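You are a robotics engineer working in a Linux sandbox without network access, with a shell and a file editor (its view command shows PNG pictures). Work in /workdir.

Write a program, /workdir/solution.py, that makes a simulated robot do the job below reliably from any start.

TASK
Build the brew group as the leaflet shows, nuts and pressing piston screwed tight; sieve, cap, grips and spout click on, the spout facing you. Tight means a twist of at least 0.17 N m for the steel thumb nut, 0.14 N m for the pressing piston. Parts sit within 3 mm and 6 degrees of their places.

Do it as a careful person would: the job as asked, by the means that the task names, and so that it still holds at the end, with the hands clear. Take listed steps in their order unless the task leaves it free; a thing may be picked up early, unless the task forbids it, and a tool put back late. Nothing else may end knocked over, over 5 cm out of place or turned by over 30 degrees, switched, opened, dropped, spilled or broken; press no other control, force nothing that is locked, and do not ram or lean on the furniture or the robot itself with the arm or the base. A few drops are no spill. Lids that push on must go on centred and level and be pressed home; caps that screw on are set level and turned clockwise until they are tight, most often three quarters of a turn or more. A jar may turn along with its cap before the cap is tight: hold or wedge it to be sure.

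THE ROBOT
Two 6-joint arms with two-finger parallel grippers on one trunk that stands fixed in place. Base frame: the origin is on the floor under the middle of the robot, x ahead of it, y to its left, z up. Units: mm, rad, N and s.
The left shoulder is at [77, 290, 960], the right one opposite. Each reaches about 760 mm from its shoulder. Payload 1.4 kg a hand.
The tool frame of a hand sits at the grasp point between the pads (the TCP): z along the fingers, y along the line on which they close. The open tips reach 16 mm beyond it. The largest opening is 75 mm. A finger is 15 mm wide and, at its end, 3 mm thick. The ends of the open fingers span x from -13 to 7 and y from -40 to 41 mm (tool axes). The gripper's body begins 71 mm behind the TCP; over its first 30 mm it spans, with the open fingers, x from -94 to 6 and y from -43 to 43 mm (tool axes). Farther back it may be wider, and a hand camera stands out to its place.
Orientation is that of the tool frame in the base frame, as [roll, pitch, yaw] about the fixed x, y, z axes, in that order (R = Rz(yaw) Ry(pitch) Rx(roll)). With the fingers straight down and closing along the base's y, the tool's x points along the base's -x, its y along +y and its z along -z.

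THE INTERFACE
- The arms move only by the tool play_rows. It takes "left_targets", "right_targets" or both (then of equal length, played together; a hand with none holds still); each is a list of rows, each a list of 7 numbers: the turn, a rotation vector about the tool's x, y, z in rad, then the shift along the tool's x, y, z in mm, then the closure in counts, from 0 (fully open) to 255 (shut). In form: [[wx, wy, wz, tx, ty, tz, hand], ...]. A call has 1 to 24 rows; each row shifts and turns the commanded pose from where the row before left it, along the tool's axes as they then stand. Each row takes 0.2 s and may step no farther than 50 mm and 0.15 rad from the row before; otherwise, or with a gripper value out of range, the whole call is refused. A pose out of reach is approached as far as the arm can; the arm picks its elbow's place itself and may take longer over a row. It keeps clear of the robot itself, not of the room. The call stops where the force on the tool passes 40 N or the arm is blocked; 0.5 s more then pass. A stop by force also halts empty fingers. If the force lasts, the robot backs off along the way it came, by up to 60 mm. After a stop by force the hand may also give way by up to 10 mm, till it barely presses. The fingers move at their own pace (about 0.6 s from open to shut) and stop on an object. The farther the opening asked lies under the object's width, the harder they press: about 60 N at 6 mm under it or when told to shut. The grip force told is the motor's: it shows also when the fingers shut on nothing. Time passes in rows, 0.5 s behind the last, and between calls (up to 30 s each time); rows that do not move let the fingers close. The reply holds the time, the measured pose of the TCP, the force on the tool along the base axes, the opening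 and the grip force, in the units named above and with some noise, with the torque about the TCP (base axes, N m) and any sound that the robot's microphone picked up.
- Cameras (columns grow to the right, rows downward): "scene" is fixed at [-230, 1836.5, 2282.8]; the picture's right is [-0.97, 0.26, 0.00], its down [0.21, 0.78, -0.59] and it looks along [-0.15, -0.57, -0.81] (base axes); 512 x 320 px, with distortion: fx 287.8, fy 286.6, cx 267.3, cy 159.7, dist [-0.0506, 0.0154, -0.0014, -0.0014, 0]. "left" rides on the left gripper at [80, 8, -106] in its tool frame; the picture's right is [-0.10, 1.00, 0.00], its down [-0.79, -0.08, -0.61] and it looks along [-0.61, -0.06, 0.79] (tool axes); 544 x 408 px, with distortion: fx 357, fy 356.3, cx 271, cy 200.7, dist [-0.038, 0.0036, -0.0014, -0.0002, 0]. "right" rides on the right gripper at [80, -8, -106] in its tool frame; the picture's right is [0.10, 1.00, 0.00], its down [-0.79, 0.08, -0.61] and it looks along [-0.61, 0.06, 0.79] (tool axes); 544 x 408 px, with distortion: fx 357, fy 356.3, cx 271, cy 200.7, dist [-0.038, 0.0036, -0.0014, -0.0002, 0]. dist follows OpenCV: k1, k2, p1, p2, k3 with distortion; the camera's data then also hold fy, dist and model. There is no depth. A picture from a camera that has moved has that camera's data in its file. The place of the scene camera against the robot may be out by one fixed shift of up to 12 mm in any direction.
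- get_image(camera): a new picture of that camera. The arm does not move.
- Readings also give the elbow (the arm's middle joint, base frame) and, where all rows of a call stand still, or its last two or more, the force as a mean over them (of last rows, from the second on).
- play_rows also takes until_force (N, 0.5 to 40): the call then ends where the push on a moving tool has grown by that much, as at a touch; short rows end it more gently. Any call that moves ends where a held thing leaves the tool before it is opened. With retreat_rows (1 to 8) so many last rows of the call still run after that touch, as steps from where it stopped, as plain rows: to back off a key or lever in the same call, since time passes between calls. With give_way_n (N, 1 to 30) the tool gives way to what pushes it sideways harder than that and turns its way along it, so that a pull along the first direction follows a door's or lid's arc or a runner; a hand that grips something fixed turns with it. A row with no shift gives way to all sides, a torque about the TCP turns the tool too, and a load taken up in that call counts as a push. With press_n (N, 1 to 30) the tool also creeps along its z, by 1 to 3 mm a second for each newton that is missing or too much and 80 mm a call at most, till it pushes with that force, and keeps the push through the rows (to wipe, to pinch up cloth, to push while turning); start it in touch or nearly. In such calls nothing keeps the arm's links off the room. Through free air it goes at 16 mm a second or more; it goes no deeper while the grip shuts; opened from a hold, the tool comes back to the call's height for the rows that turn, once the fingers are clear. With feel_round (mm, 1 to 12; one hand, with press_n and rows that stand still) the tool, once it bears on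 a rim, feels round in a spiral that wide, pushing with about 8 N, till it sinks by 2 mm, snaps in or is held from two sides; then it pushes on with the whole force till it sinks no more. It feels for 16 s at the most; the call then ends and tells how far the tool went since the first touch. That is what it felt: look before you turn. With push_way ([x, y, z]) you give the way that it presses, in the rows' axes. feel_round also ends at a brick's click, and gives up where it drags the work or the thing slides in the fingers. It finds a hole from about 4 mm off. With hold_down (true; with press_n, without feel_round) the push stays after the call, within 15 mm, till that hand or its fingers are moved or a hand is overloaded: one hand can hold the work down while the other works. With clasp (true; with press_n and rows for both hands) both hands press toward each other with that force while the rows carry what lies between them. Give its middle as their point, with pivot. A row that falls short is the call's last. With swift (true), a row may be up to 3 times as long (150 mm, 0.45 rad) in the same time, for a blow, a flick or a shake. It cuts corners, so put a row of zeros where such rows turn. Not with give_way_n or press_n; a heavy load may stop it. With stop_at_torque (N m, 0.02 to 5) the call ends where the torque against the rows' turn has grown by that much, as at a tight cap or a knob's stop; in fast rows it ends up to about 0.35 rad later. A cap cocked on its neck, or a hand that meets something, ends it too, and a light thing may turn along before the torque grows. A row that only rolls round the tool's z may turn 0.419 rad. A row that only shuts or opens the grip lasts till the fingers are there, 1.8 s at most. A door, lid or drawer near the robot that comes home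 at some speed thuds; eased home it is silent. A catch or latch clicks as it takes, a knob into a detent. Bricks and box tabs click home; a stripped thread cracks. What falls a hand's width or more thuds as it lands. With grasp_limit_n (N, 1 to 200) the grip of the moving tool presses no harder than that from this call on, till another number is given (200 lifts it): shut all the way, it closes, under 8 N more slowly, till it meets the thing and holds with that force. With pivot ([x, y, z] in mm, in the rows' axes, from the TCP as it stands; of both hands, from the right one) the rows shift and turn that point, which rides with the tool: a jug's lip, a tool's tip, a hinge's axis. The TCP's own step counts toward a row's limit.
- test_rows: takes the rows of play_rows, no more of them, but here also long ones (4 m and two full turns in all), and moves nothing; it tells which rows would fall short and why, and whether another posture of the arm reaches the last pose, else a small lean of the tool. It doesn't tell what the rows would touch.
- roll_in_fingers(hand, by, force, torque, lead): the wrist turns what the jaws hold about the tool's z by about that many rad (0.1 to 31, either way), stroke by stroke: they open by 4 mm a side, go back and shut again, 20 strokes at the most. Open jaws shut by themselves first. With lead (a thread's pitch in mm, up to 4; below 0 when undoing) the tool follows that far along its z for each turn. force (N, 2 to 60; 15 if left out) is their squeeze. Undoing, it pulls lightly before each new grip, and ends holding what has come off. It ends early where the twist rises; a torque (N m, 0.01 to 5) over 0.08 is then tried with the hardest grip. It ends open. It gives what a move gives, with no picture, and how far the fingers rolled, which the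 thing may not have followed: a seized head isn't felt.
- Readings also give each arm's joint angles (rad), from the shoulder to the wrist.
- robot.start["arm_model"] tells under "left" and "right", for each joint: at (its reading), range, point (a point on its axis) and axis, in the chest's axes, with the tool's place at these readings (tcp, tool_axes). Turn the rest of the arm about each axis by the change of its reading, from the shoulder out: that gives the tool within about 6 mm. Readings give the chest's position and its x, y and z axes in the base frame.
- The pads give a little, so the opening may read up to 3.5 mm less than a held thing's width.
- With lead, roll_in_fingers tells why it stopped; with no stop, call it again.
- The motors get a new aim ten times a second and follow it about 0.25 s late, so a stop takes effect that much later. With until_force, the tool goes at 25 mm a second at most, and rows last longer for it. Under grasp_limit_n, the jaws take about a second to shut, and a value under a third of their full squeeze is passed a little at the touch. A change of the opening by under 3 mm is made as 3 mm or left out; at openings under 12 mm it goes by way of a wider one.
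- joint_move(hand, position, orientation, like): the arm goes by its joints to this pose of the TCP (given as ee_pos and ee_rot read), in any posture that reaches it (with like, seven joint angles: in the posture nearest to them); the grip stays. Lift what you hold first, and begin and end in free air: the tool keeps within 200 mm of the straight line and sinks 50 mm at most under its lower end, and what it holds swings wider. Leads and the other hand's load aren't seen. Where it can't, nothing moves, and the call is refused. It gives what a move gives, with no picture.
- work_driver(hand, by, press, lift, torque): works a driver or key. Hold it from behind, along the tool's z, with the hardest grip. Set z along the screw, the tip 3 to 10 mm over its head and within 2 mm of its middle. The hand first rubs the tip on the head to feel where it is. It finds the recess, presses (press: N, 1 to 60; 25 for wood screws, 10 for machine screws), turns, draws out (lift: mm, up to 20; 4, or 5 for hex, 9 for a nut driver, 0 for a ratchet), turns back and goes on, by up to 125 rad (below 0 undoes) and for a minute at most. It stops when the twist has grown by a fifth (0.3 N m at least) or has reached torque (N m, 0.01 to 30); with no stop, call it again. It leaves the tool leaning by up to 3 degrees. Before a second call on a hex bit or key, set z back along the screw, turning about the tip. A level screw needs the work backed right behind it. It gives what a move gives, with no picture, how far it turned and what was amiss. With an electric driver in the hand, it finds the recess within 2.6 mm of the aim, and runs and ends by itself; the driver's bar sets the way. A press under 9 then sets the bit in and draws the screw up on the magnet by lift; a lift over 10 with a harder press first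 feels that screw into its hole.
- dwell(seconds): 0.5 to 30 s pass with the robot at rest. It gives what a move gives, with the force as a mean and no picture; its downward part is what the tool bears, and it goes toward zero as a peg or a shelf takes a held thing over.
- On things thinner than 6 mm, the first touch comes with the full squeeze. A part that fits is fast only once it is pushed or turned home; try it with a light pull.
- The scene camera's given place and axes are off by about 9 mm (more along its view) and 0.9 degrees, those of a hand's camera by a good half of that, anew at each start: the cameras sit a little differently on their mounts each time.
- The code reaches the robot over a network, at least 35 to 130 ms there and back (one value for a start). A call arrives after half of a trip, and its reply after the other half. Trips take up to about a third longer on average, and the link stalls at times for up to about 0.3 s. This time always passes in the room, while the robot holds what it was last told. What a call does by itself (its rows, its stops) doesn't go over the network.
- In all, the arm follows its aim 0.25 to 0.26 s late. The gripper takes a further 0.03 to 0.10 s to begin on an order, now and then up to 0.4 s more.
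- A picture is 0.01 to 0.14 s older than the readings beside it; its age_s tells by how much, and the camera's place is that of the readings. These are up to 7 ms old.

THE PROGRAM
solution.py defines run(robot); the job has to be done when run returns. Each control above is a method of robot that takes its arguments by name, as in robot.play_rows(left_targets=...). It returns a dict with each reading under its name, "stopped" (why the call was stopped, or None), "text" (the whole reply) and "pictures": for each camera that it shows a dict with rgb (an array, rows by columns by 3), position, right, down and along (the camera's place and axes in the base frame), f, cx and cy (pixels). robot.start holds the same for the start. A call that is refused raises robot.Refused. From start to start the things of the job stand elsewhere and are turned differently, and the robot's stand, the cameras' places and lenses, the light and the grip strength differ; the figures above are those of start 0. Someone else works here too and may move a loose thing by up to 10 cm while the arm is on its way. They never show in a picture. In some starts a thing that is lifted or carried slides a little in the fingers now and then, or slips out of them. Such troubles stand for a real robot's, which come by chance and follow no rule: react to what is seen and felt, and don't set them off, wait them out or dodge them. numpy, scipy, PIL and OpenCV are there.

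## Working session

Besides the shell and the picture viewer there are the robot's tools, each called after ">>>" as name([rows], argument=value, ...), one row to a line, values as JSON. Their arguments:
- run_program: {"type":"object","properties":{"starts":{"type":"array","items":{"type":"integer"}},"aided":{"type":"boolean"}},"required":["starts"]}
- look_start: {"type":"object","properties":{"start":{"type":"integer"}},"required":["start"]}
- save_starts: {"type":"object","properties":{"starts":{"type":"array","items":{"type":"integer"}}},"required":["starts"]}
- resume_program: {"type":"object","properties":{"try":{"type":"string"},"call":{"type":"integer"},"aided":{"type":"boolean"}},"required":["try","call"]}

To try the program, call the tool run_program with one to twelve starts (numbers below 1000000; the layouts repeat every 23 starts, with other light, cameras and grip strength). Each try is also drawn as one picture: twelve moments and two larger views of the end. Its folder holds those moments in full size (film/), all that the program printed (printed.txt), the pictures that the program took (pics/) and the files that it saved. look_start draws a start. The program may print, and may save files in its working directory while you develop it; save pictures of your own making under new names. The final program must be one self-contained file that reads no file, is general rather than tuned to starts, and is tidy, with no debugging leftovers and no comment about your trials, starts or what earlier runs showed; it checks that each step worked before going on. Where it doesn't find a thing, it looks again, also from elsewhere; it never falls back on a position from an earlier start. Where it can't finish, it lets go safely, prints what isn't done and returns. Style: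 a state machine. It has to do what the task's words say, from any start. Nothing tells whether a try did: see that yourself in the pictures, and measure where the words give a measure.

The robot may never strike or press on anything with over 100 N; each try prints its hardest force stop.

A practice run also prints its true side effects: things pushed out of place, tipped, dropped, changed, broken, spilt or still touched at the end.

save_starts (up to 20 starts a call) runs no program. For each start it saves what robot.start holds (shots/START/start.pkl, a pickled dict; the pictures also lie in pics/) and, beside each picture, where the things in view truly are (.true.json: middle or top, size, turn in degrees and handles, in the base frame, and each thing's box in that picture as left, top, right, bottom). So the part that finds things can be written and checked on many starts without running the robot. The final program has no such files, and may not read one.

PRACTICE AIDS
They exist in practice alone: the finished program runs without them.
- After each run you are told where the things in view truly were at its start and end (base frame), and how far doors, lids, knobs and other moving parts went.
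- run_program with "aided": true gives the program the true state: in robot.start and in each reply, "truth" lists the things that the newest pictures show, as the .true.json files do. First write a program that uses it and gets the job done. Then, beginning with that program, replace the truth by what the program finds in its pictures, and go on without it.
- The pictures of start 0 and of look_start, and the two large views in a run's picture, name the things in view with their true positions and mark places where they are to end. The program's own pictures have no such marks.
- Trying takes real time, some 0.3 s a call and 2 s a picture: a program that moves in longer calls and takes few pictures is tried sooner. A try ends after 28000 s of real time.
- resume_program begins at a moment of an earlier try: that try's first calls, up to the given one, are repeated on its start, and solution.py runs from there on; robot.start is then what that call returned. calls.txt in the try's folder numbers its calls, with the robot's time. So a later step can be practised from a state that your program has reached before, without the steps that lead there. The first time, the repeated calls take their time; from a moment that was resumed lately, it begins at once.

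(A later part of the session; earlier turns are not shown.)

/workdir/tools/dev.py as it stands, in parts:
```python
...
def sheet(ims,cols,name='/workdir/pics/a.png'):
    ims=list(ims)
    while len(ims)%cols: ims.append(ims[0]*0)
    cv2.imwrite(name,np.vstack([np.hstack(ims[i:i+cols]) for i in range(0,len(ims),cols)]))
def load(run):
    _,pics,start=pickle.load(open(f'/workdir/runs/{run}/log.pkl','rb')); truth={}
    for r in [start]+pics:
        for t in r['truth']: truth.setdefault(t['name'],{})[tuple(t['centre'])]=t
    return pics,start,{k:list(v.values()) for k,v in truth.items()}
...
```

```bash
cd /workdir && cat src/d_vision.py tools/dev.py exp/kin.py exp/lib0.py
```

```text
# ---------------------------------------------------------------- fitting solids to pictures

class Link:
    """One pose in a chain of poses. With a spread (six sigmas along its own axes, or a covariance) a fit may move it."""

    def __init__(self, T, spread=None):
        self.T, self.prior, self.information = T.copy(), T.copy(), None
        if spread is not None:
            spread = np.asarray(spread, float)
            self.information = np.diag(spread ** -2) if spread.ndim == 1 else np.linalg.inv(spread)
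        self.covariance = None


def sigmas(length, degrees):
    return np.r_[np.broadcast_to(length, 3), np.broadcast_to(degrees, 3) * DEG]


def chained(links):
    T = np.eye(4)
    for link in links:
        T = T @ link.T
    return T


class Picture:
    """A camera's picture with its lens."""

    def __init__(self, data):
        self.rgb = np.ascontiguousarray(data["rgb"])
        self.height, self.width = self.rgb.shape[:2]
        self.f = np.array([data["f"], data.get("fy", data["f"])])
        self.centre = np.array([data["cx"], data["cy"]])
        self.dist = np.array(data.get("dist", np.zeros(5)), float)
        self.smooth = cv2.GaussianBlur(self.rgb.astype(np.float32), (0, 0), 0.6)
        self.fields = {}

    def project(self, points):
        k1, k2, p1, p2, _ = self.dist
        x, y = np.moveaxis((points[..., :2] / points[..., 2:].clip(5)).clip(-1.6, 1.6), -1, 0)
        r = x * x + y * y
        gain = 1 + r * (k1 + r * k2)
        return np.stack([x * gain + 2 * p1 * x * y + p2 * (r + 2 * x * x),
                         y * gain + 2 * p2 * x * y + p1 * (r + 2 * y * y)], -1) * self.f + self.centre

    def rays(self, pixels):
        rays = np.c_[(np.reshape(pixels, (-1, 2)) - self.centre) / self.f, np.ones(np.size(pixels) // 2)]
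        for _ in range(3):
            rays[:, :2] += (np.reshape(pixels, (-1, 2)) - self.project(rays)) / self.f
        return rays

    def inside(self, pixels, margin=3):
        return ((pixels > margin) & (pixels < [self.width - 1 - margin, self.height - 1 - margin])).all(-1)

    def sample(self, pixels, image=None):
        grid = np.asarray(pixels, np.float32).reshape(len(pixels), -1, 2)
        image = self.smooth if image is None else image
        values = cv2.remap(image, grid, None, cv2.INTER_LINEAR, borderMode=cv2.BORDER_REPLICATE)
        return values.reshape(np.shape(pixels)[:-1] + image.shape[2:])

    def field(self, blur):
        """Edge strength as a vector at twice the edge's angle, so that crossing edges cancel."""
        if not self.fields:
            gx, gy = cv2.Sobel(self.smooth, -1, 1, 0) / 8, cv2.Sobel(self.smooth, -1, 0, 1) / 8
            mean = np.full((1, 3), 1 / 3)
            xx, yy, xy, level = [cv2.transform(a, mean) for a in (gx * gx, gy * gy, gx * gy, self.smooth)]
            peak = cv2.dilate(xx + yy, np.ones((3, 3))) + (1.5 + 0.025 * level) ** 2
            self.fields[0] = np.dstack([xx - yy, 2 * xy]) / peak[..., None]
        if blur not in self.fields:
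            self.fields[blur] = cv2.GaussianBlur(self.fields[0], (0, 0), blur)
        return self.fields[blur]

    def nearest_edges(self, pixels, normals, reach):
        """For each pixel, how far along its normal the likeliest edge lies, and how clear that edge is (0 to 1)."""
        steps = np.arange(-reach - 1.5, reach + 1.6, 0.5)
        line = pixels[:, None] + steps[:, None] * normals[:, None]
        aside = (normals[:, ::-1] * [1, -1])[:, None]
        left, middle, right = [self.sample(line + s * aside) for s in (-1, 0, 1)]
        profile = (left + middle + right) / 3
        across = ((profile[:, 2:] - profile[:, :-2]) ** 2).mean(2)
        lengthwise = ((left - right)[:, 1:-1] ** 2).mean(2) / 4
        slope = np.sqrt(across)
        noise = (1.2 + 0.02 * profile[:, 1:-1].mean(2)) ** 2
        clear = (across / (across + 5 * lengthwise + noise))[:, 1:-1]
        before, here, after = slope[:, :-2], slope[:, 1:-1], slope[:, 2:]
        steps = steps[2:-2]
        worth = ((here >= before) & (here > after)) * clear * np.sqrt(here) * np.exp(-(steps / reach) ** 2)
        best = (np.arange(len(pixels)), worth.argmax(1))
        fine = 0.25 * (before - after)[best] / ((before - 2 * here + after)[best] - 1e-6)
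        return steps[best[1]] + fine.clip(-0.5, 0.5), clear[best] * (worth[best] > 0)


class Shown:
    """A solid at the end of a chain of links. With no weight it only hides others."""

    def __init__(self, solid, links, weight=1.0):
        self.solid, self.links, self.weight = solid, links, weight


class View:
    """A picture, the chain of links to its camera, and what it shows."""

    def __init__(self, picture, camera, shown=()):
        self.picture, self.camera, self.shown = picture, camera, list(shown)

    def hidden(self, points, but=None):
        """Which points (base frame) lie behind one of the shown solids."""
        eye, hidden = chained(self.camera)[:3, 3], np.zeros(len(points), bool)
        for other in self.shown:
            if other is not but:
                back = inv(chained(other.links))
                hidden |= other.solid.hides(apply(back, points), apply(back, eye))
        return hidden

    def edges(self, item, most=500):
        """The edge points of an item that this view sees, in the item's frame."""
        T = chained(item.links)
        to_camera = inv(chained(self.camera)) @ T
        edges = item.solid.edges(inv(to_camera)[:3, 3])
        ahead = apply(to_camera, edges[0])
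        keep = np.flatnonzero((ahead[:, 2] > 20) & self.picture.inside(self.picture.project(ahead)))
        keep = keep[~self.hidden(apply(T, edges[0][keep] + 0.3 * edges[2][keep]), item)]
        if len(keep) > most:
            keep = keep[np.linspace(0, len(keep) - 1, most).astype(int)]
        return [column[keep] for column in edges]

    def traced(self, item, edges):
        """Where edge points fall: in the camera's frame, as pixels, and their outward normals in the picture."""
        to_camera = inv(chained(self.camera)) @ chained(item.links)
        points = apply(to_camera, edges[0])
        pixels = self.picture.project(points)
        along, out = [self.picture.project(points + 0.05 * way @ to_camera[:3, :3].T) - pixels for way in edges[1:3]]
        normals = unit(along[:, ::-1] * [1, -1])
        return points, pixels, normals * np.where((normals * out).sum(1) < 0, -1, 1)[:, None]

    def best_shift(self, pixels, normals, reach, step=1, weights=None):
        """The shift of a set of edge pixels that lays it best on the picture's edges, and its score."""
        span = np.arange(-(reach // step), reach // step + 1) * step
        shifts = np.stack(np.meshgrid(span, span), -1).reshape(-1, 2)
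        weights = np.ones(len(pixels)) if weights is None else weights
        doubled = np.c_[normals[:, 0] ** 2 - normals[:, 1] ** 2, 2 * normals[:, 0] * normals[:, 1]] * weights[:, None]
        field = self.picture.sample(shifts[:, None].astype(np.float32) + pixels.astype(np.float32),
                                    self.picture.field(0.8 * step))
        scores = field.reshape(len(shifts), -1) @ doubled.ravel().astype(np.float32) / weights.sum()
        return shifts[scores.argmax()], float(scores.max())

    def support(self, item, outline_only=True):
        """The share of an item's edge points that lie on an edge of the picture, and how many are in view."""
        edges = self.edges(item)
        if outline_only:
            edges = [column[edges[3]] for column in edges]
        if len(edges[0]) < 5:
            return 0.0, 0
        _, pixels, normals = self.traced(item, edges)
        miss, clear = self.picture.nearest_edges(pixels, normals, 2)
        return float(np.mean(clear * np.exp(-(miss / 1.2) ** 2))), len(miss)


def chain_columns(links, points, pulls):
    """For each movable link of a chain, how its twist moves the points along their pulls."""
    T = np.eye(4)
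    for link in links:
        T = T @ link.T
        if link.information is not None:
            yield link, np.c_[pulls @ T[:3, :3], np.cross(points - T[:3, 3], pulls) @ T[:3, :3]]


def fit(views, reaches=(5, 3, 2, 1.5), most=400):
    """Moves the movable links until the edges of the shown solids lie on those of the pictures."""
    pairs = [(view, item) for view in views for item in view.shown if item.weight]
    links = {id(link): link for view, item in pairs for link in view.camera + item.links
             if link.information is not None}
    slots = {key: slice(6 * k, 6 * k + 6) for k, key in enumerate(links)}
    size, edges = 6 * len(links), {}
    for round_, reach in enumerate(reaches):
        rows, misses, weights = [np.zeros((0, size))], [[]], [[]]
        for k, (view, item) in enumerate(pairs):
            if round_ % 2 == 0:
                edges[k] = view.edges(item, most)
            if len(edges[k][0]) < 5:
                continue
            points, pixels, normals = view.traced(item, edges[k])
            miss, clear = view.picture.nearest_edges(pixels, normals, reach)
            flat = normals * view.picture.f / points[:, 2:]
            camera = chained(view.camera)
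            pulls = np.c_[flat, -(flat * points[:, :2]).sum(1) / points[:, 2]] @ camera[:3, :3].T
            J = np.zeros((len(miss), size))
            for sign, chain in ((1, item.links), (-1, view.camera)):
                for link, columns in chain_columns(chain, apply(camera, points), pulls):
                    J[:, slots[id(link)]] += sign * columns
            rows.append(J)
            misses.append(miss)
            weights.append(item.weight * clear ** 2 * np.where(edges[k][3], 1.0, 0.6))
        J, miss, weight = np.concatenate(rows), np.concatenate(misses), np.concatenate(weights)
        prior, pull = np.zeros((size, size)), np.zeros(size)
        for key, link in links.items():
            prior[slots[key], slots[key]] = link.information
            pull[slots[key]] = link.information @ offset(link.T, link.prior)
        step = np.zeros(size)
        for scale in (0.6, 0.4, 0.3):
            weighted = J.T * (weight / (1 + ((miss - J @ step) / (scale * reach)) ** 2))
            normal = weighted @ J + prior
            step = np.linalg.solve(normal, weighted @ miss + pull)
        for key, link in links.items():
            link.T = nudge(link.T, step[slots[key]])
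    covariance = np.linalg.inv(normal)
    for key, link in links.items():
        link.covariance = covariance[slots[key], slots[key]]


"""dev helpers: loads src/*.py into one namespace"""
import os
os.environ.setdefault('OMP_NUM_THREADS','1'); os.environ.setdefault('OPENBLAS_NUM_THREADS','1')
import glob,pickle,json,time,sys
for _f in sorted(glob.glob('/workdir/src/*.py')): exec(compile(open(_f).read(),_f,'exec'))
np.set_printoptions(suppress=True,linewidth=170,precision=2)
def camT(d): return pose(d['position'],Rotation.from_matrix(np.c_[d['right'],d['down'],d['along']]).as_matrix())
def toolT(s,h): return pose(s[h+'_ee_pos'],Rotation.from_euler('xyz',s[h+'_ee_rot']).as_matrix())
def overlay(view,sc=2,crop=None,items=None,gamma=0.7,pad=25,size=None,text=None):
    im=(255*(view.picture.rgb[...,::-1]/255.)**gamma).astype(np.uint8); P=[]
    for it in (items if items is not None else [i for i in view.shown if i.weight]):
        e=view.edges(it,3000)
        if len(e[0]): P.append((view.traced(it,e)[1],e[3]))
    x0,y0,x1,y1=0,0,544,408
    if crop is not None:
        c=view.picture.project(apply(inv(chained(view.camera))@chained(crop.links),crop.solid.extremes)).clip(0,[544,408])
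        m=(c.min(0)+c.max(0))/2; r=int(max(np.ptp(c,axis=0))/2+pad); x0,y0=int(m[0]-r),int(m[1]-r); x1,y1=x0+2*r,y0+2*r
        im=cv2.copyMakeBorder(im,400,400,400,400,0)[y0+400:y1+400,x0+400:x1+400]
        if size: sc=size/(2*r)
    im=cv2.resize(im,(round((x1-x0)*sc),round((y1-y0)*sc)),interpolation=cv2.INTER_CUBIC)
    for px,rim in P:
        for p,r in zip(((px-[x0,y0]+0.5)*sc).astype(int),rim):
            if 0<=p[0]<im.shape[1] and 0<=p[1]<im.shape[0]: im[p[1]:p[1]+1+(sc>2.5),p[0]:p[0]+1+(sc>2.5)]=(0,255,0) if r else (255,0,255)
    im=im[::-1,::-1].copy()
    if text: cv2.putText(im,text,(3,13),0,0.45,(0,0,0),3); cv2.putText(im,text,(3,13),0,0.45,(0,255,255),1)
    return im
def sheet(ims,cols,name='/workdir/pics/a.png'):
    ims=list(ims)
    while len(ims)%cols: ims.append(ims[0]*0)
    cv2.imwrite(name,np.vstack([np.hstack(ims[i:i+cols]) for i in range(0,len(ims),cols)]))
def load(run):
    _,pics,start=pickle.load(open(f'/workdir/runs/{run}/log.pkl','rb')); truth={}
    for r in [start]+pics:
        for t in r['truth']: truth.setdefault(t['name'],{})[tuple(t['centre'])]=t
    return pics,start,{k:list(v.values()) for k,v in truth.items()}
def truthT(t): return shift(*t['centre'][:2],t['foot_top_z'][0])@turn(Z,t['yaw']*DEG)
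def coarse(view,link,reach=48,rolls=(-6,-4,-2,0,2,4,6),step=3):
    """turn the camera link so that the edges match"""
    best=None; T0=link.T.copy(); E=[(it,view.edges(it,150)) for it in view.shown if it.weight]
    for r in rolls:
        link.T=T0@turn(Z,r*DEG)
        tr=[view.traced(it,e) for it,e in E if len(e[0])]
        if not tr: link.T=T0; return 0
        px=np.concatenate([t[1] for t in tr]); n=np.concatenate([t[2] for t in tr])
        s,sc=view.best_shift(px,n,reach,step)
        if best is None or sc>best[0]:
            a,b=view.picture.rays([px.mean(0),px.mean(0)+s]); best=sc,link.T@pose(R=swing(b,a))
    link.T=best[1]; return best[0]
def fit_params(build,P,free,views,items,rounds=(3,2,2,1.5,1.5,1.5),psig=1.0):
    """joint fit of shape parameters and links; items: Shown objects that use build(P)"""
    for reach in rounds:
        S=build(P)
        for it in items: it.solid=S
        Sp=[build({**P,k:P[k]+0.01}) for k in free]
        links={id(l):l for v in views for it in v.shown if it.weight for l in v.camera+it.links if l.information is not None}
        slots={k:slice(6*i,6*i+6) for i,k in enumerate(links)}; n=6*len(links); N=n+len(free)
        H=np.zeros((N,N)); g=np.zeros(N); H[n:,n:]=np.eye(len(free))/psig**2*5; tot=[]
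        for k,l in links.items(): H[slots[k],slots[k]]+=l.information; g[slots[k]]+=l.information@offset(l.T,l.prior)
        for v in views:
            for it in v.shown:
                if not it.weight: continue
                e=v.edges(it,2000)
                if len(e[0])<5: continue
                pts,px,nm=v.traced(it,e); miss,clear=v.picture.nearest_edges(px,nm,reach)
                flat=nm*v.picture.f/pts[:,2:]; C=chained(v.camera)
                pulls=np.c_[flat,-(flat*pts[:,:2]).sum(1)/pts[:,2]]@C[:3,:3].T; J=np.zeros((len(miss),N))
                for sg,ch in ((1,it.links),(-1,v.camera)):
                    for l,c in chain_columns(ch,apply(C,pts),pulls): J[:,slots[id(l)]]+=sg*c
                w=it.weight*clear**2/(1+(miss/(0.4*reach))**2)
                if any(it is i for i in items):
                    T=chained(it.links); eye=apply(inv(T),C[:3,3])
                    for k,s in enumerate(Sp):
                        allp=np.concatenate([s.creases[:,0]]+[pc.outline(rows,eye)[0] for pc,rows in s.flanks])
                        d,i=cKDTree(allp).query(e[0]); dp=(allp[i]-e[0])*(d<0.05)[:,None]/0.01
                        J[:,n+k]=((dp@T[:3,:3].T)*pulls).sum(1)
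                    tot.append((np.sum(w*miss**2),w.sum()))
                u=np.flatnonzero(abs(J).sum(0)); Ju=J[:,u]; H[np.ix_(u,u)]+=(Ju.T*w)@Ju; g[u]+=(Ju.T*w)@miss
        d=np.linalg.solve(H,g)
        for k,l in links.items(): l.T=nudge(l.T,d[slots[k]])
        for k,name in enumerate(free): P[name]+=d[n+k]
    sd=np.sqrt(np.diag(np.linalg.inv(H)))[n:]; tot=np.sum(tot,0)
    print('rms %.2f'%np.sqrt(tot[0]/tot[1]),', '.join(f'{k}={P[k]:.2f}'+('?' if s>0.2 else '') for k,s in zip(free,sd)))
    S=build(P)
    for it in items: it.solid=S
    return P
import numpy as np
from scipy.spatial.transform import Rotation as Rot
def Rv(v): return Rot.from_rotvec(v).as_matrix()
class Kin:
    def __init__(s,m,chest=(0,0,960)):
        s.at=np.array(m['at']); s.pt=np.array(m['point'])+chest; s.ax=np.array(m['axis']); s.rng=np.array(m['range'])
        n=np.linalg.norm(s.ax,axis=1); s.ax[n>0]/=n[n>0,None]
        s.tcp=np.array(m['tcp'])+chest; s.R=Rot.from_matrix(np.array(m['tool_axes']).T).as_matrix()
    def fk(s,q,jac=False):
        R=np.eye(3);t=np.zeros(3);P=[];A=[]
        for i in range(7):
            P.append(R@s.pt[i]+t);A.append(R@s.ax[i])
            r=Rv(s.ax[i]*(q[i]-s.at[i])); t=t+R@(s.pt[i]-r@s.pt[i]); R=R@r
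        p=R@s.tcp+t
        if jac:
            A=np.array(A);P=np.array(P)
            return p,R@s.R,np.vstack([np.cross(A,p-P).T,A.T]),P,A
        return p,R@s.R
    def ik(s,p,R,q):
        q=np.array(q,float)
        for i in range(50):
            p0,R0,J,_,_=s.fk(q,True)
            e=np.r_[p-p0,200*Rot.from_matrix(R@R0.T).as_rotvec()]
            J[3:]*=200
            d=J.T@np.linalg.solve(J@J.T+25*np.eye(6),e)
            q+=d*min(1,0.4/max(1e-9,abs(d).max()))
            if abs(e).max()<1e-3:break
        return q,abs(e).max()
import numpy as np, pickle, os, time
from kin import *
np.set_printoptions(suppress=True,linewidth=170,precision=3)
def Rm(rpy): return Rot.from_euler('xyz', rpy).as_matrix()
DOWN=np.diag([-1.,1,-1])
def ori(yaw=0,pitch=0,roll=0):
    return Rv([0,0,np.radians(yaw)])@Rv([0,-np.radians(pitch),0])@Rv([np.radians(roll),0,0])@DOWN
class B:
    def __init__(s,robot):
        s.r=robot; s.last=robot.start; s.grip={'left':0,'right':0}
        s.cmd={h:s.pose(h) for h in s.grip}; s.log=[]; s.pics=[]
        s.kin={h:Kin(robot.start['arm_model'][h],robot.start['chest position']) for h in s.grip}
    def pose(s,h): return np.array(s.last[h+'_ee_pos']),Rm(s.last[h+'_ee_rot'])
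    def q(s,h): return np.array(s.last[h+'_joint angles'])
    def go(s,h,p,R,step=40,still=0,quiet=False,**kw):
        p0,R0=s.cmd[h]; p=np.array(p,float)
        w=Rot.from_matrix(R0.T@R).as_rotvec()
        n=int(max(1,np.ceil(np.linalg.norm(p-p0)/step),np.ceil(np.linalg.norm(w)/0.14)))
        rows=[];Rc=R0
        for i in range(n):
            rows.append([*map(float,w/n),*map(float,Rc.T@(p-p0)/n),s.grip[h]]); Rc=Rc@Rv(w/n)
        rows+=[[0]*6+[s.grip[h]]]*still
        t=time.time()
        for i in range(0,len(rows),24):
            s.last=s.r.play_rows(**{h+'_targets':rows[i:i+24]},**kw)
        s.cmd[h]=p,R
        s.rep(h,t,quiet)
    def jm(s,h,p,R,quiet=False):
        t=time.time()
        s.last=s.r.joint_move(hand=h,position=[float(v) for v in p],orientation=[float(v) for v in Rot.from_matrix(R).as_euler('xyz')])
        s.cmd[h]=np.array(p,float),R; s.rep(h,t,quiet)
    def rep(s,h,t,quiet=False):
        p,R=s.cmd[h]
        p1,R1=s.pose(h)
        qc,e=s.kin[h].ik(p,R,s.q(h))
        s.log.append((h,qc,s.q(h),p,R,p1,R1,{k:v for k,v in s.last.items() if k!='pictures'}))
        if not quiet: print(h[0],p.round(1),'err',(p1-p).round(1),np.degrees(Rot.from_matrix(R1@R.T).as_rotvec()).round(1),'dq',((s.q(h)-qc)*1000).round()[[0,1,3,4,5,6]],s.last['stopped'],s.last[h+'_contact_force'],round(time.time()-t,2),s.extra())
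    def extra(s):
        return [l for l in s.last['text'].split('\n') if not l.startswith(('left_','right_','time','chest','left joints','right joints'))]
    def pic(s,h):
        r=s.r.get_image(camera=h); r['state']={k:v for k,v in s.last.items() if k not in('pictures','truth')}; r['cam']=h; s.pics.append(r); return r
    def save(s): pickle.dump((s.log,s.pics,s.r.start),open('log.pkl','wb'))
    def playq(s,Q,**kw):
        args={}
        for h,qs in Q.items():
            p0,R0=s.cmd[h]; rows=[]
            for q in qs:
                p,R=s.kin[h].fk(q)
                rows.append([*map(float,Rot.from_matrix(R0.T@R).as_rotvec()),*map(float,R0.T@(p-p0)),s.grip[h]]); p0,R0=p,R
            s.cmd[h]=p0,R0; args[h+'_targets']=rows
        s.last=s.r.play_rows(**args,**kw)
    def qf(s,h):
        q=s.q(h); p,R=s.pose(h); p0,R0,J,_,_=s.kin[h].fk(q,True)
        A=np.vstack([J[:3]/0.06,J[3:]/0.0004,np.eye(7)/0.0003]); b=np.r_[(p-p0)/0.06,Rot.from_matrix(R@R0.T).as_rotvec()/0.0004,np.zeros(7)]
        return q+np.linalg.lstsq(A,b,rcond=None)[0]
    def ikok(s,h,p,R):
        k=s.kin[h]; q,e=k.ik(np.array(p,float),R,np.array([0,0.6,0,1.3,0.9,1.57,0]))
        ok=e<0.1 and (q>=k.rng[:,0]+0.04)[JJ].all() and (q<=k.rng[:,1]-0.04)[JJ].all() and q[3]>0.45
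        return q if ok else None
    def moveq(s,h,qs,comp=True,**kw):
        k=s.kin[h]; q0=k.ik(*s.cmd[h],s.q(h))[0]; path=[]; qs=[np.array(q) for q in qs]
        prev=s.q(h) if len(qs)==1 else qs[-2]
        if comp: qs[-1]=qs[-1]+np.where(qs[-1]>prev,UP,DN)
        for q in qs:
            n=1
            while True:
                P=[k.fk(q0+(q-q0)*i/n) for i in range(n+1)]
                if all(np.linalg.norm(a[0]-b[0])<35 and Rot.from_matrix(a[1].T@b[1]).magnitude()<0.14 for a,b in zip(P,P[1:])): break
                n+=1
            path+=[q0+(q-q0)*i/n for i in range(1,n+1)]; q0=q
        if len(path)>1: path.insert(-1,0.2*path[-2]+0.8*path[-1])
        path.append(path[-1])
        for i in range(0,len(path),24):
            s.playq({h:path[i:i+24]},**kw)
            if s.last['stopped'] or s.extra():
                print('!!',h,s.last['stopped'],str(s.extra())[50:150]); s.jm(h,*s.pose(h),quiet=True); return False
        return True
    def viewpose(s,h,t,az,el,d,off=22):
        # camera looks at t from azimuth az (direction of look), elevation el (down), target off deg from tool z
        R=ori(az,90-el-off); v=np.array([np.cos(np.radians(az))*np.cos(np.radians(el)),np.sin(np.radians(az))*np.cos(np.radians(el)),-np.sin(np.radians(el))])
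        c=np.array(t)-v*d; return c-R@[80,8 if h=='left' else -8,-106],R
    def view(s,h,t,az,el,d,off=22,zmin=800,tag='',lift=True):
        p,R=s.viewpose(h,t,az,el,d,off)
        while p[2]<zmin and d<400: d+=5; p,R=s.viewpose(h,t,az,el,d,off)
        q=s.ikok(h,p,R)
        if q is None: return print('unreach',tag,az,el)
        qs=[]
        if lift:
            p0,R0=s.pose(h)
            for pp,RR in ((p0,R0),(p,R)):
                if pp[2]<925:
                    for dp in (0,10,20,30):
                        qq=s.ikok(h,[pp[0],pp[1],930],RR@Rv([0,-np.radians(dp),0]))
                        if qq is not None: qs.append(qq); break
        s.moveq(h,qs+[q]); r=s.pic(h); r['tag']=f'{tag}_{az:.0f}_{el}'
JJ=[0,1,3,4,5,6]
UP=np.array([6.5,17,0,9,9,12,11])/1000; DN=-np.array([8,23,0,10,12.5,11,11])/1000
def find(robot,name):
    return [t for t in robot.start['truth'] if t['name']==name] if isinstance(robot.start['truth'],list) else robot.start['truth']
```

View /workdir/start0/pics/000_scene.png

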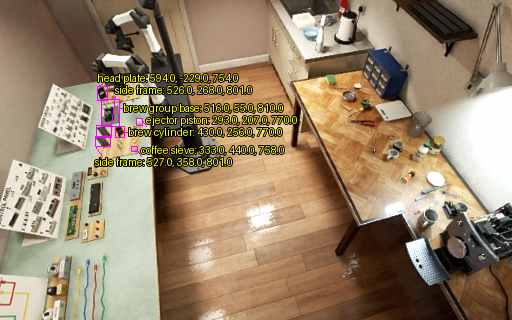

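```bash
cd /workdir && cat tools/mlog.py tools/tab.py; ls runs/006_start12 runs/006_start12/pics | head -30; python3 -c "
import pickle
for r in ['006_start12','006_start1','007_start12']:
    _,p,s=pickle.load(open(f'runs/{r}/log.pkl','rb'))
    print(r,[(i,x['cam'][0],x.get('tag')) for i,x in enumerate(p)])
"; ls runs/005_start1 runs/004_start1 runs/003_start0
```

```text
import sys,cv2,numpy as np,pickle
# mlog.py log.pkl cols scale crop prefix...
_,pics,_=pickle.load(open(sys.argv[1],'rb'));cols=int(sys.argv[2]);sc=float(sys.argv[3]);cr=eval(sys.argv[4])
ims=[]
for i,r in enumerate(pics):
    if not r.get('tag','').startswith(tuple(sys.argv[5:]) or ''): continue
    im=r['pictures'][r['cam']]['rgb'][::-1,::-1,::-1]
    if cr: im=im[cr[1]:cr[3],cr[0]:cr[2]]
    im=(255*(im/255.)**0.75).astype(np.uint8)
    im=cv2.resize(im,None,fx=sc,fy=sc,interpolation=cv2.INTER_CUBIC)
    cv2.putText(im,f"{i} {r.get('tag','')}",(4,14),0,0.5,(0,255,255),1); ims.append(im)
while len(ims)%cols: ims.append(ims[0]*0)
cv2.imwrite('/workdir/pics/a.png',np.vstack([np.hstack(ims[i:i+cols]) for i in range(0,len(ims),cols)]))
import json,glob,collections
rows=collections.defaultdict(list)
for s in range(23):
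    seen={}
    for f in glob.glob(f'shots/{s}/pics/*.true.json'):
        for t in json.load(open(f))['things']:
            seen[(t['name'],tuple(t['centre']))]=t
    for t in seen.values():
        rows[t['name']].append((s,t))
for n,l in rows.items():
    print(n, set(tuple(t['size']) for s,t in l), set(k for s,t in l for k in t))
    print('  '+'; '.join(f"{s}:{[int(v) for v in t['centre']]} y{int(t['yaw'])} t{t['tilt']}".replace(', ',',') for s,t in l))
runs/006_start12:
calls.txt
film
film.png
log.pkl
pics
printed.txt
solution.py

runs/006_start12/pics:
000_left.json
000_left.png
000_right.json
000_right.png
000_scene.json
000_scene.png
002_left.json
002_left.png
004_left.json
004_left.png
007_left.json
007_left.png
009_left.json
009_left.png
012_left.json
012_left.png
014_left.json
014_left.png
017_left.json
017_left.png
006_start12 [(0, 'l', 'leaf_-10_35'), (1, 'l', 'leaf_-10_35'), (2, 'l', 'base_-39_50'), (3, 'l', 'base_1_40'), (4, 'l', 'base_-79_40'), (5, 'l', 'ej_-42_20'), (6, 'l', 'ej_-42_45'), (7, 'l', 'ej_-42_70'), (8, 'l', 'ej_8_15'), (9, 'l', 'cyl_-19_25'), (10, 'l', 'cyl_-19_45'), (11, 'l', 'cyl_-69_30'), (12, 'l', 'ring_-5_35'), (13, 'l', 'ring_-5_70'), (14, 'l', 'sieve_7_35'), (15, 'l', 'sieve_7_70'), (16, 'l', 'pin_-8_35'), (17, 'l', 'pin_-8_70'), (18, 'l', 'pin_62_40'), (19, 'l', 'frame_-45_35'), (20, 'l', 'frame_35_35'), (21, 'l', 'frame_-5_55')]
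006_start1 [(0, 'r', 'base_0_30'), (1, 'r', 'base_35_30'), (2, 'r', 'base_65_30'), (3, 'r', 'base_0_15'), (4, 'r', 'rod_0_20'), (5, 'r', 'cap_36_20'), (6, 'r', 'cap_36_45'), (7, 'r', 'cap_36_70'), (8, 'r', 'pp_-1_15'), (9, 'r', 'pp_-1_40'), (10, 'r', 'pp_-1_65'), (11, 'r', 'plunger_22_35'), (12, 'r', 'plunger_22_60'), (13, 'r', 'nut_15_25'), (14, 'r', 'nut_15_45'), (15, 'r', 'head_5_25'), (16, 'r', 'head_5_45'), (17, 'r', 'head_45_40'), (18, 'r', 'head_-35_40')]
007_start12 [(0, 'l', 'cal'), (1, 'l', 'cal'), (2, 'l', 'cal'), (3, 'l', 'cal'), (4, 'l', 'cal'), (5, 'l', 'cal'), (6, 'l', 'cal'), (7, 'l', 'cal'), (8, 'l', 'cal'), (9, 'l', 'cal'), (10, 'l', 'cal'), (11, 'l', 'cal'), (12, 'l', 'cal'), (13, 'l', 'cal'), (14, 'l', 'cal'), (15, 'l', 'cal'), (16, 'l', 'cal'), (17, 'l', 'cal'), (18, 'l', 'cal'), (19, 'l', 'cal'), (20, 'l', 'cal'), (21, 'l', 'cal'), (22, 'l', 'cal'), (23, 'l', 'cal'), (24, 'l', 'cal'), (25, 'l', 'cal'), (26, 'l', 'fing'), (27, 'l', 'fing'), (28, 'l', 'fing'), (29, 'l', 'fing'), (30, 'l', 'fing'), (31, 'r', 'cal'), (32, 'r', 'cal'), (33, 'r', 'cal'), (34, 'r', 'cal'), (35, 'r', 'cal'), (36, 'r', 'cal'), (37, 'r', 'cal'), (38, 'r', 'cal'), (39, 'r', 'cal'), (40, 'r', 'cal'), (41, 'r', 'cal'), (42, 'r', 'cal'), (43, 'r', 'cal'), (44, 'r', 'cal'), (45, 'r', 'cal'), (46, 'r', 'cal'), (47, 'r', 'cal'), (48, 'r', 'cal'), (49, 'r', 'cal'), (50, 'r', 'cal'), (51, 'r', 'cal'), (52, 'r', 'cal'), (53, 'r', 'cal'), (54, 'r', 'cal'), (55, 'r', 'cal'), (56, 'r', 'cal'), (57, 'r', 'fing'), (58, 'r', 'fing'), (59, 'r', 'fing'), (60, 'r', 'fing'), (61, 'r', 'fing'), (62, 'l', 'gripper_-45_5'), (63, 'l', 'gripper_-20_5'), (64, 'l', 'gripper_-70_15'), (65, 'l', 'gripper_-45_5'), (66, 'l', 'gripper'), (67, 'l', 'gripper'), (68, 'l', 'gripper'), (69, 'l', 'gripper'), (70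, 'l', 'gripper'), (71, 'r', 'head_0_30'), (72, 'r', 'head_0_50'), (73, 'r', 'head_35_40'), (74, 'r', 'head_-35_40'), (75, 'r', 'grip_80_25'), (76, 'r', 'grip_20_50'), (77, 'r', 'grip_50_20'), (78, 'r', 'rod'), (79, 'r', 'rod'), (80, 'r', 'rod')]
runs/003_start0:
calls.txt
film
film.png
log.pkl
pics
printed.txt
solution.py

runs/004_start1:
calls.txt
film
film.png
log.pkl
pics
printed.txt
solution.py

runs/005_start1:
L.pkl
calls.txt
film
film.png
pics
printed.txt
solution.py
```

```bash
cd /workdir && python3 tools/mlog.py runs/006_start12/log.pkl 1 2.4 None leaf && python3 -c "
import cv2
im=cv2.imread('pics/a.png'); print(im.shape); cv2.imwrite('pics/a1.png',im[:im.shape[0]//2]); cv2.imwrite('pics/a2.png',im[im.shape[0]//2:])"
```

```text
(1958, 1306, 3)
```

View /workdir/pics/a1.png

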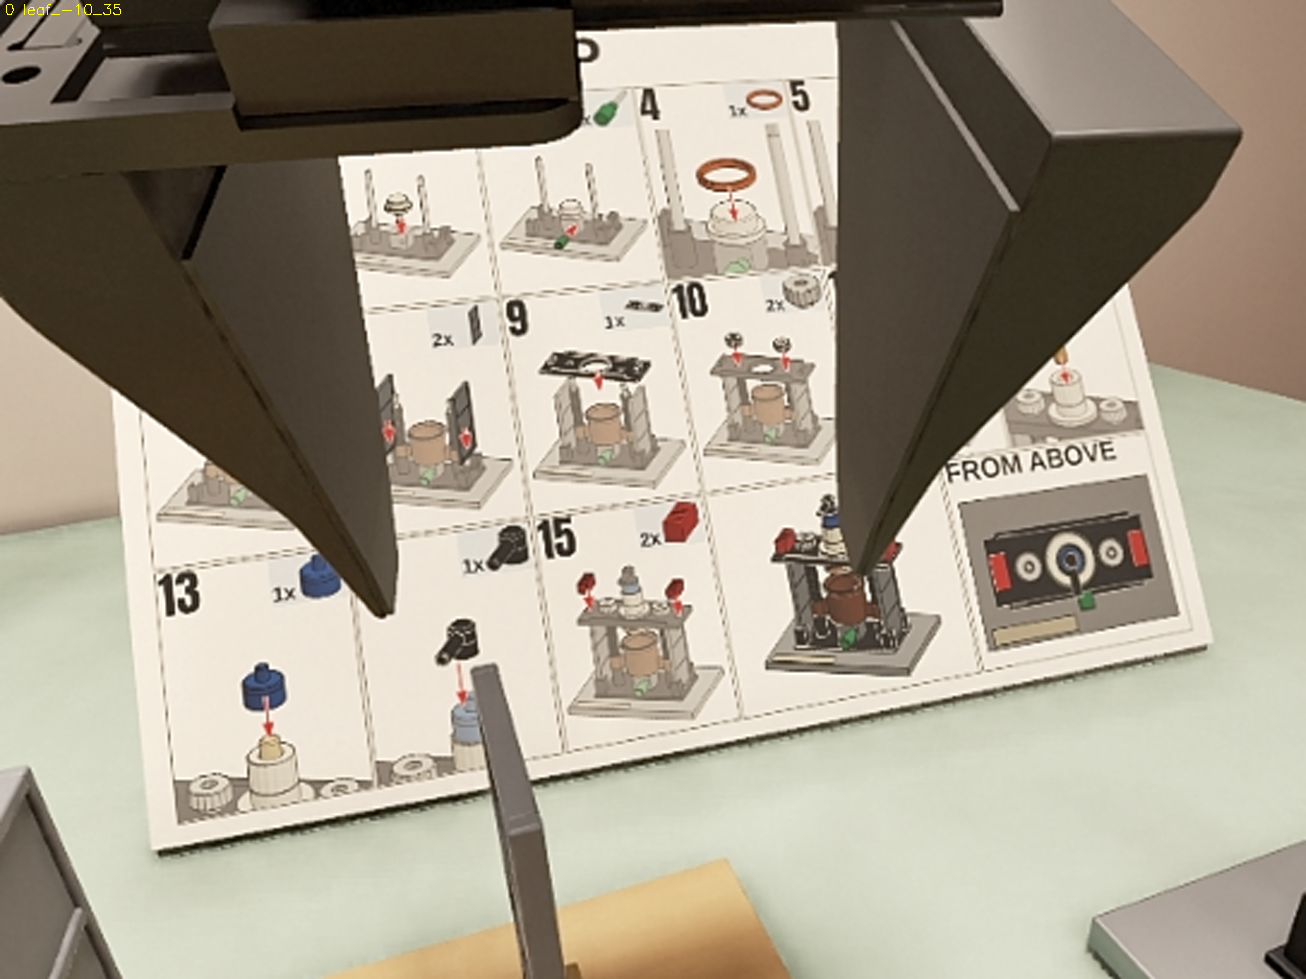

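View /workdir/pics/a2.png

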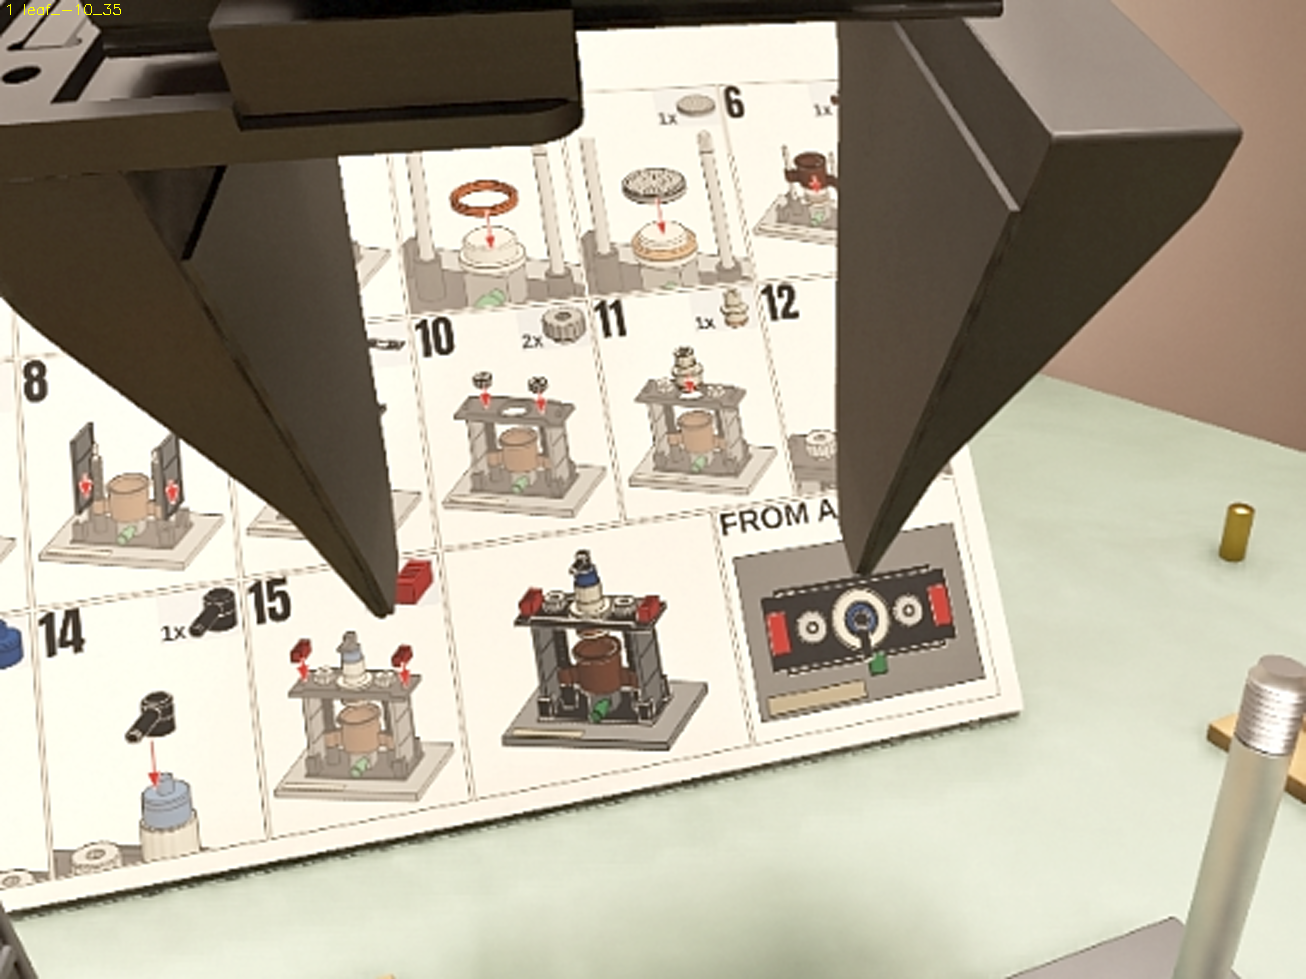

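```bash
cd /workdir && python3 tools/mlog.py runs/006_start1/log.pkl 2 1.7 None base && python3 -c "
import pickle
for r in ['006_start5','006_start8','006_start3']:
    _,p,s=pickle.load(open(f'runs/{r}/log.pkl','rb'))
    print(r,[(i,x['cam'][0],x.get('tag')) for i,x in enumerate(p)])
"
```

```text
006_start5 [(0, 'r', 'cap_47_70'), (1, 'r', 'cap_-13_60'), (2, 'r', 'cap_97_60'), (3, 'r', 'cap_147_50'), (4, 'r', 'spout_26_25'), (5, 'r', 'spout_26_70'), (6, 'r', 'spout_-44_30'), (7, 'r', 'spout_96_30'), (8, 'r', 'grip_32_35'), (9, 'r', 'grip_32_70'), (10, 'r', 'grip_92_30'), (11, 'r', 'grip2_52_35'), (12, 'r', 'grip2_52_70'), (13, 'r', 'grip2_112_30'), (14, 'r', 'grip2_-8_30'), (15, 'r', 'head_4_25'), (16, 'r', 'head_4_45'), (17, 'r', 'head_54_40'), (18, 'r', 'head_84_30')]
006_start8 [(0, 'r', 'grip_11_25'), (1, 'r', 'grip_11_70'), (2, 'r', 'grip_-49_30'), (3, 'r', 'grip_71_30'), (4, 'r', 'grip_111_45'), (5, 'r', 'grip_-89_45')]
006_start3 [(0, 'r', 'spout_42_30'), (1, 'r', 'spout_42_70'), (2, 'r', 'spout_-18_30'), (3, 'r', 'spout_102_30'), (4, 'r', 'spout_-58_45')]
```

View /workdir/pics/a.png

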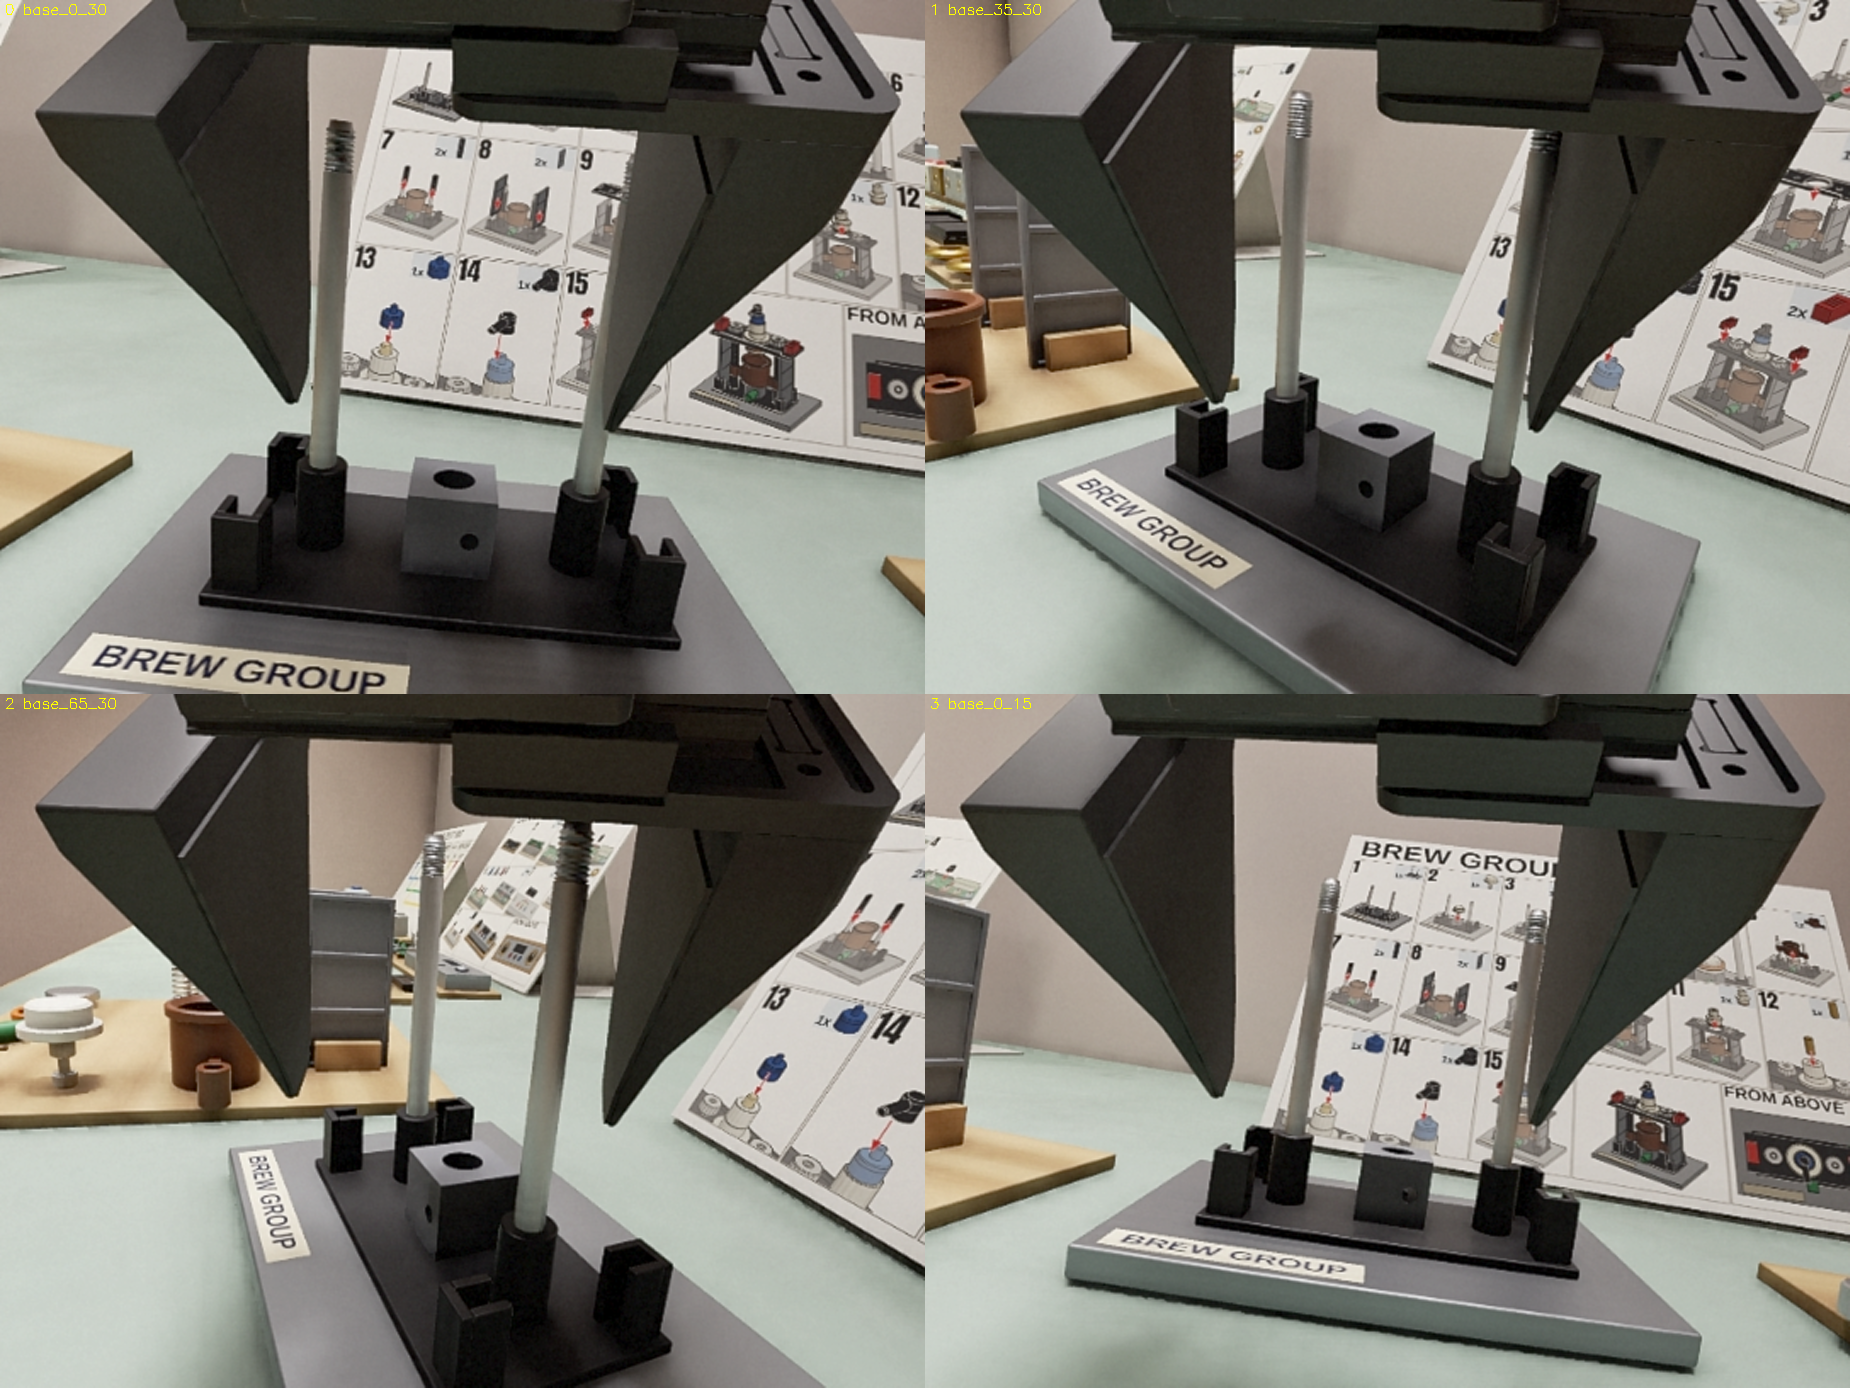

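```bash
cd /workdir && cat > tools/grid.py <<'EOF'
import cv2,numpy as np
def grid(rgb,x0,y0,x1,y1,sc,gamma=0.5,step=20):
    """crop in the rotated picture's coordinates, with ticks"""
    im=(255*(rgb[::-1,::-1,::-1]/255.)**gamma).astype(np.uint8)[y0:y1,x0:x1]
    im=cv2.resize(im,None,fx=sc,fy=sc,interpolation=cv2.INTER_CUBIC)
    for x in range(-(-x0//step)*step,x1,step):
        for y in range(-(-y0//step)*step,y1,step):
            cv2.drawMarker(im,(int((x-x0+.5)*sc),int((y-y0+.5)*sc)),(0,255,255),cv2.MARKER_CROSS,3)
        cv2.putText(im,str(x),(int((x-x0)*sc)-10,im.shape[0]-3),0,0.35,(0,0,255),1)
    for y in range(-(-y0//step)*step,y1,step): cv2.putText(im,str(y),(0,int((y-y0)*sc)+4),0,0.35,(0,0,255),1)
    return im
EOF
python3 - <<'EOF'
import sys; sys.path.insert(0,'tools')
from dev import *; from grid import grid
pics,start,truth=load('007_start12')
for i in range(26,31): print(pics[i]['state']['left_gripper_width'])
sheet([grid(pics[i]['pictures']['left']['rgb'],0,0,544,280,2.6) for i in (26,28)],1)
EOF
```

```text
75.0
57.0
40.0
22.1
0.0
```

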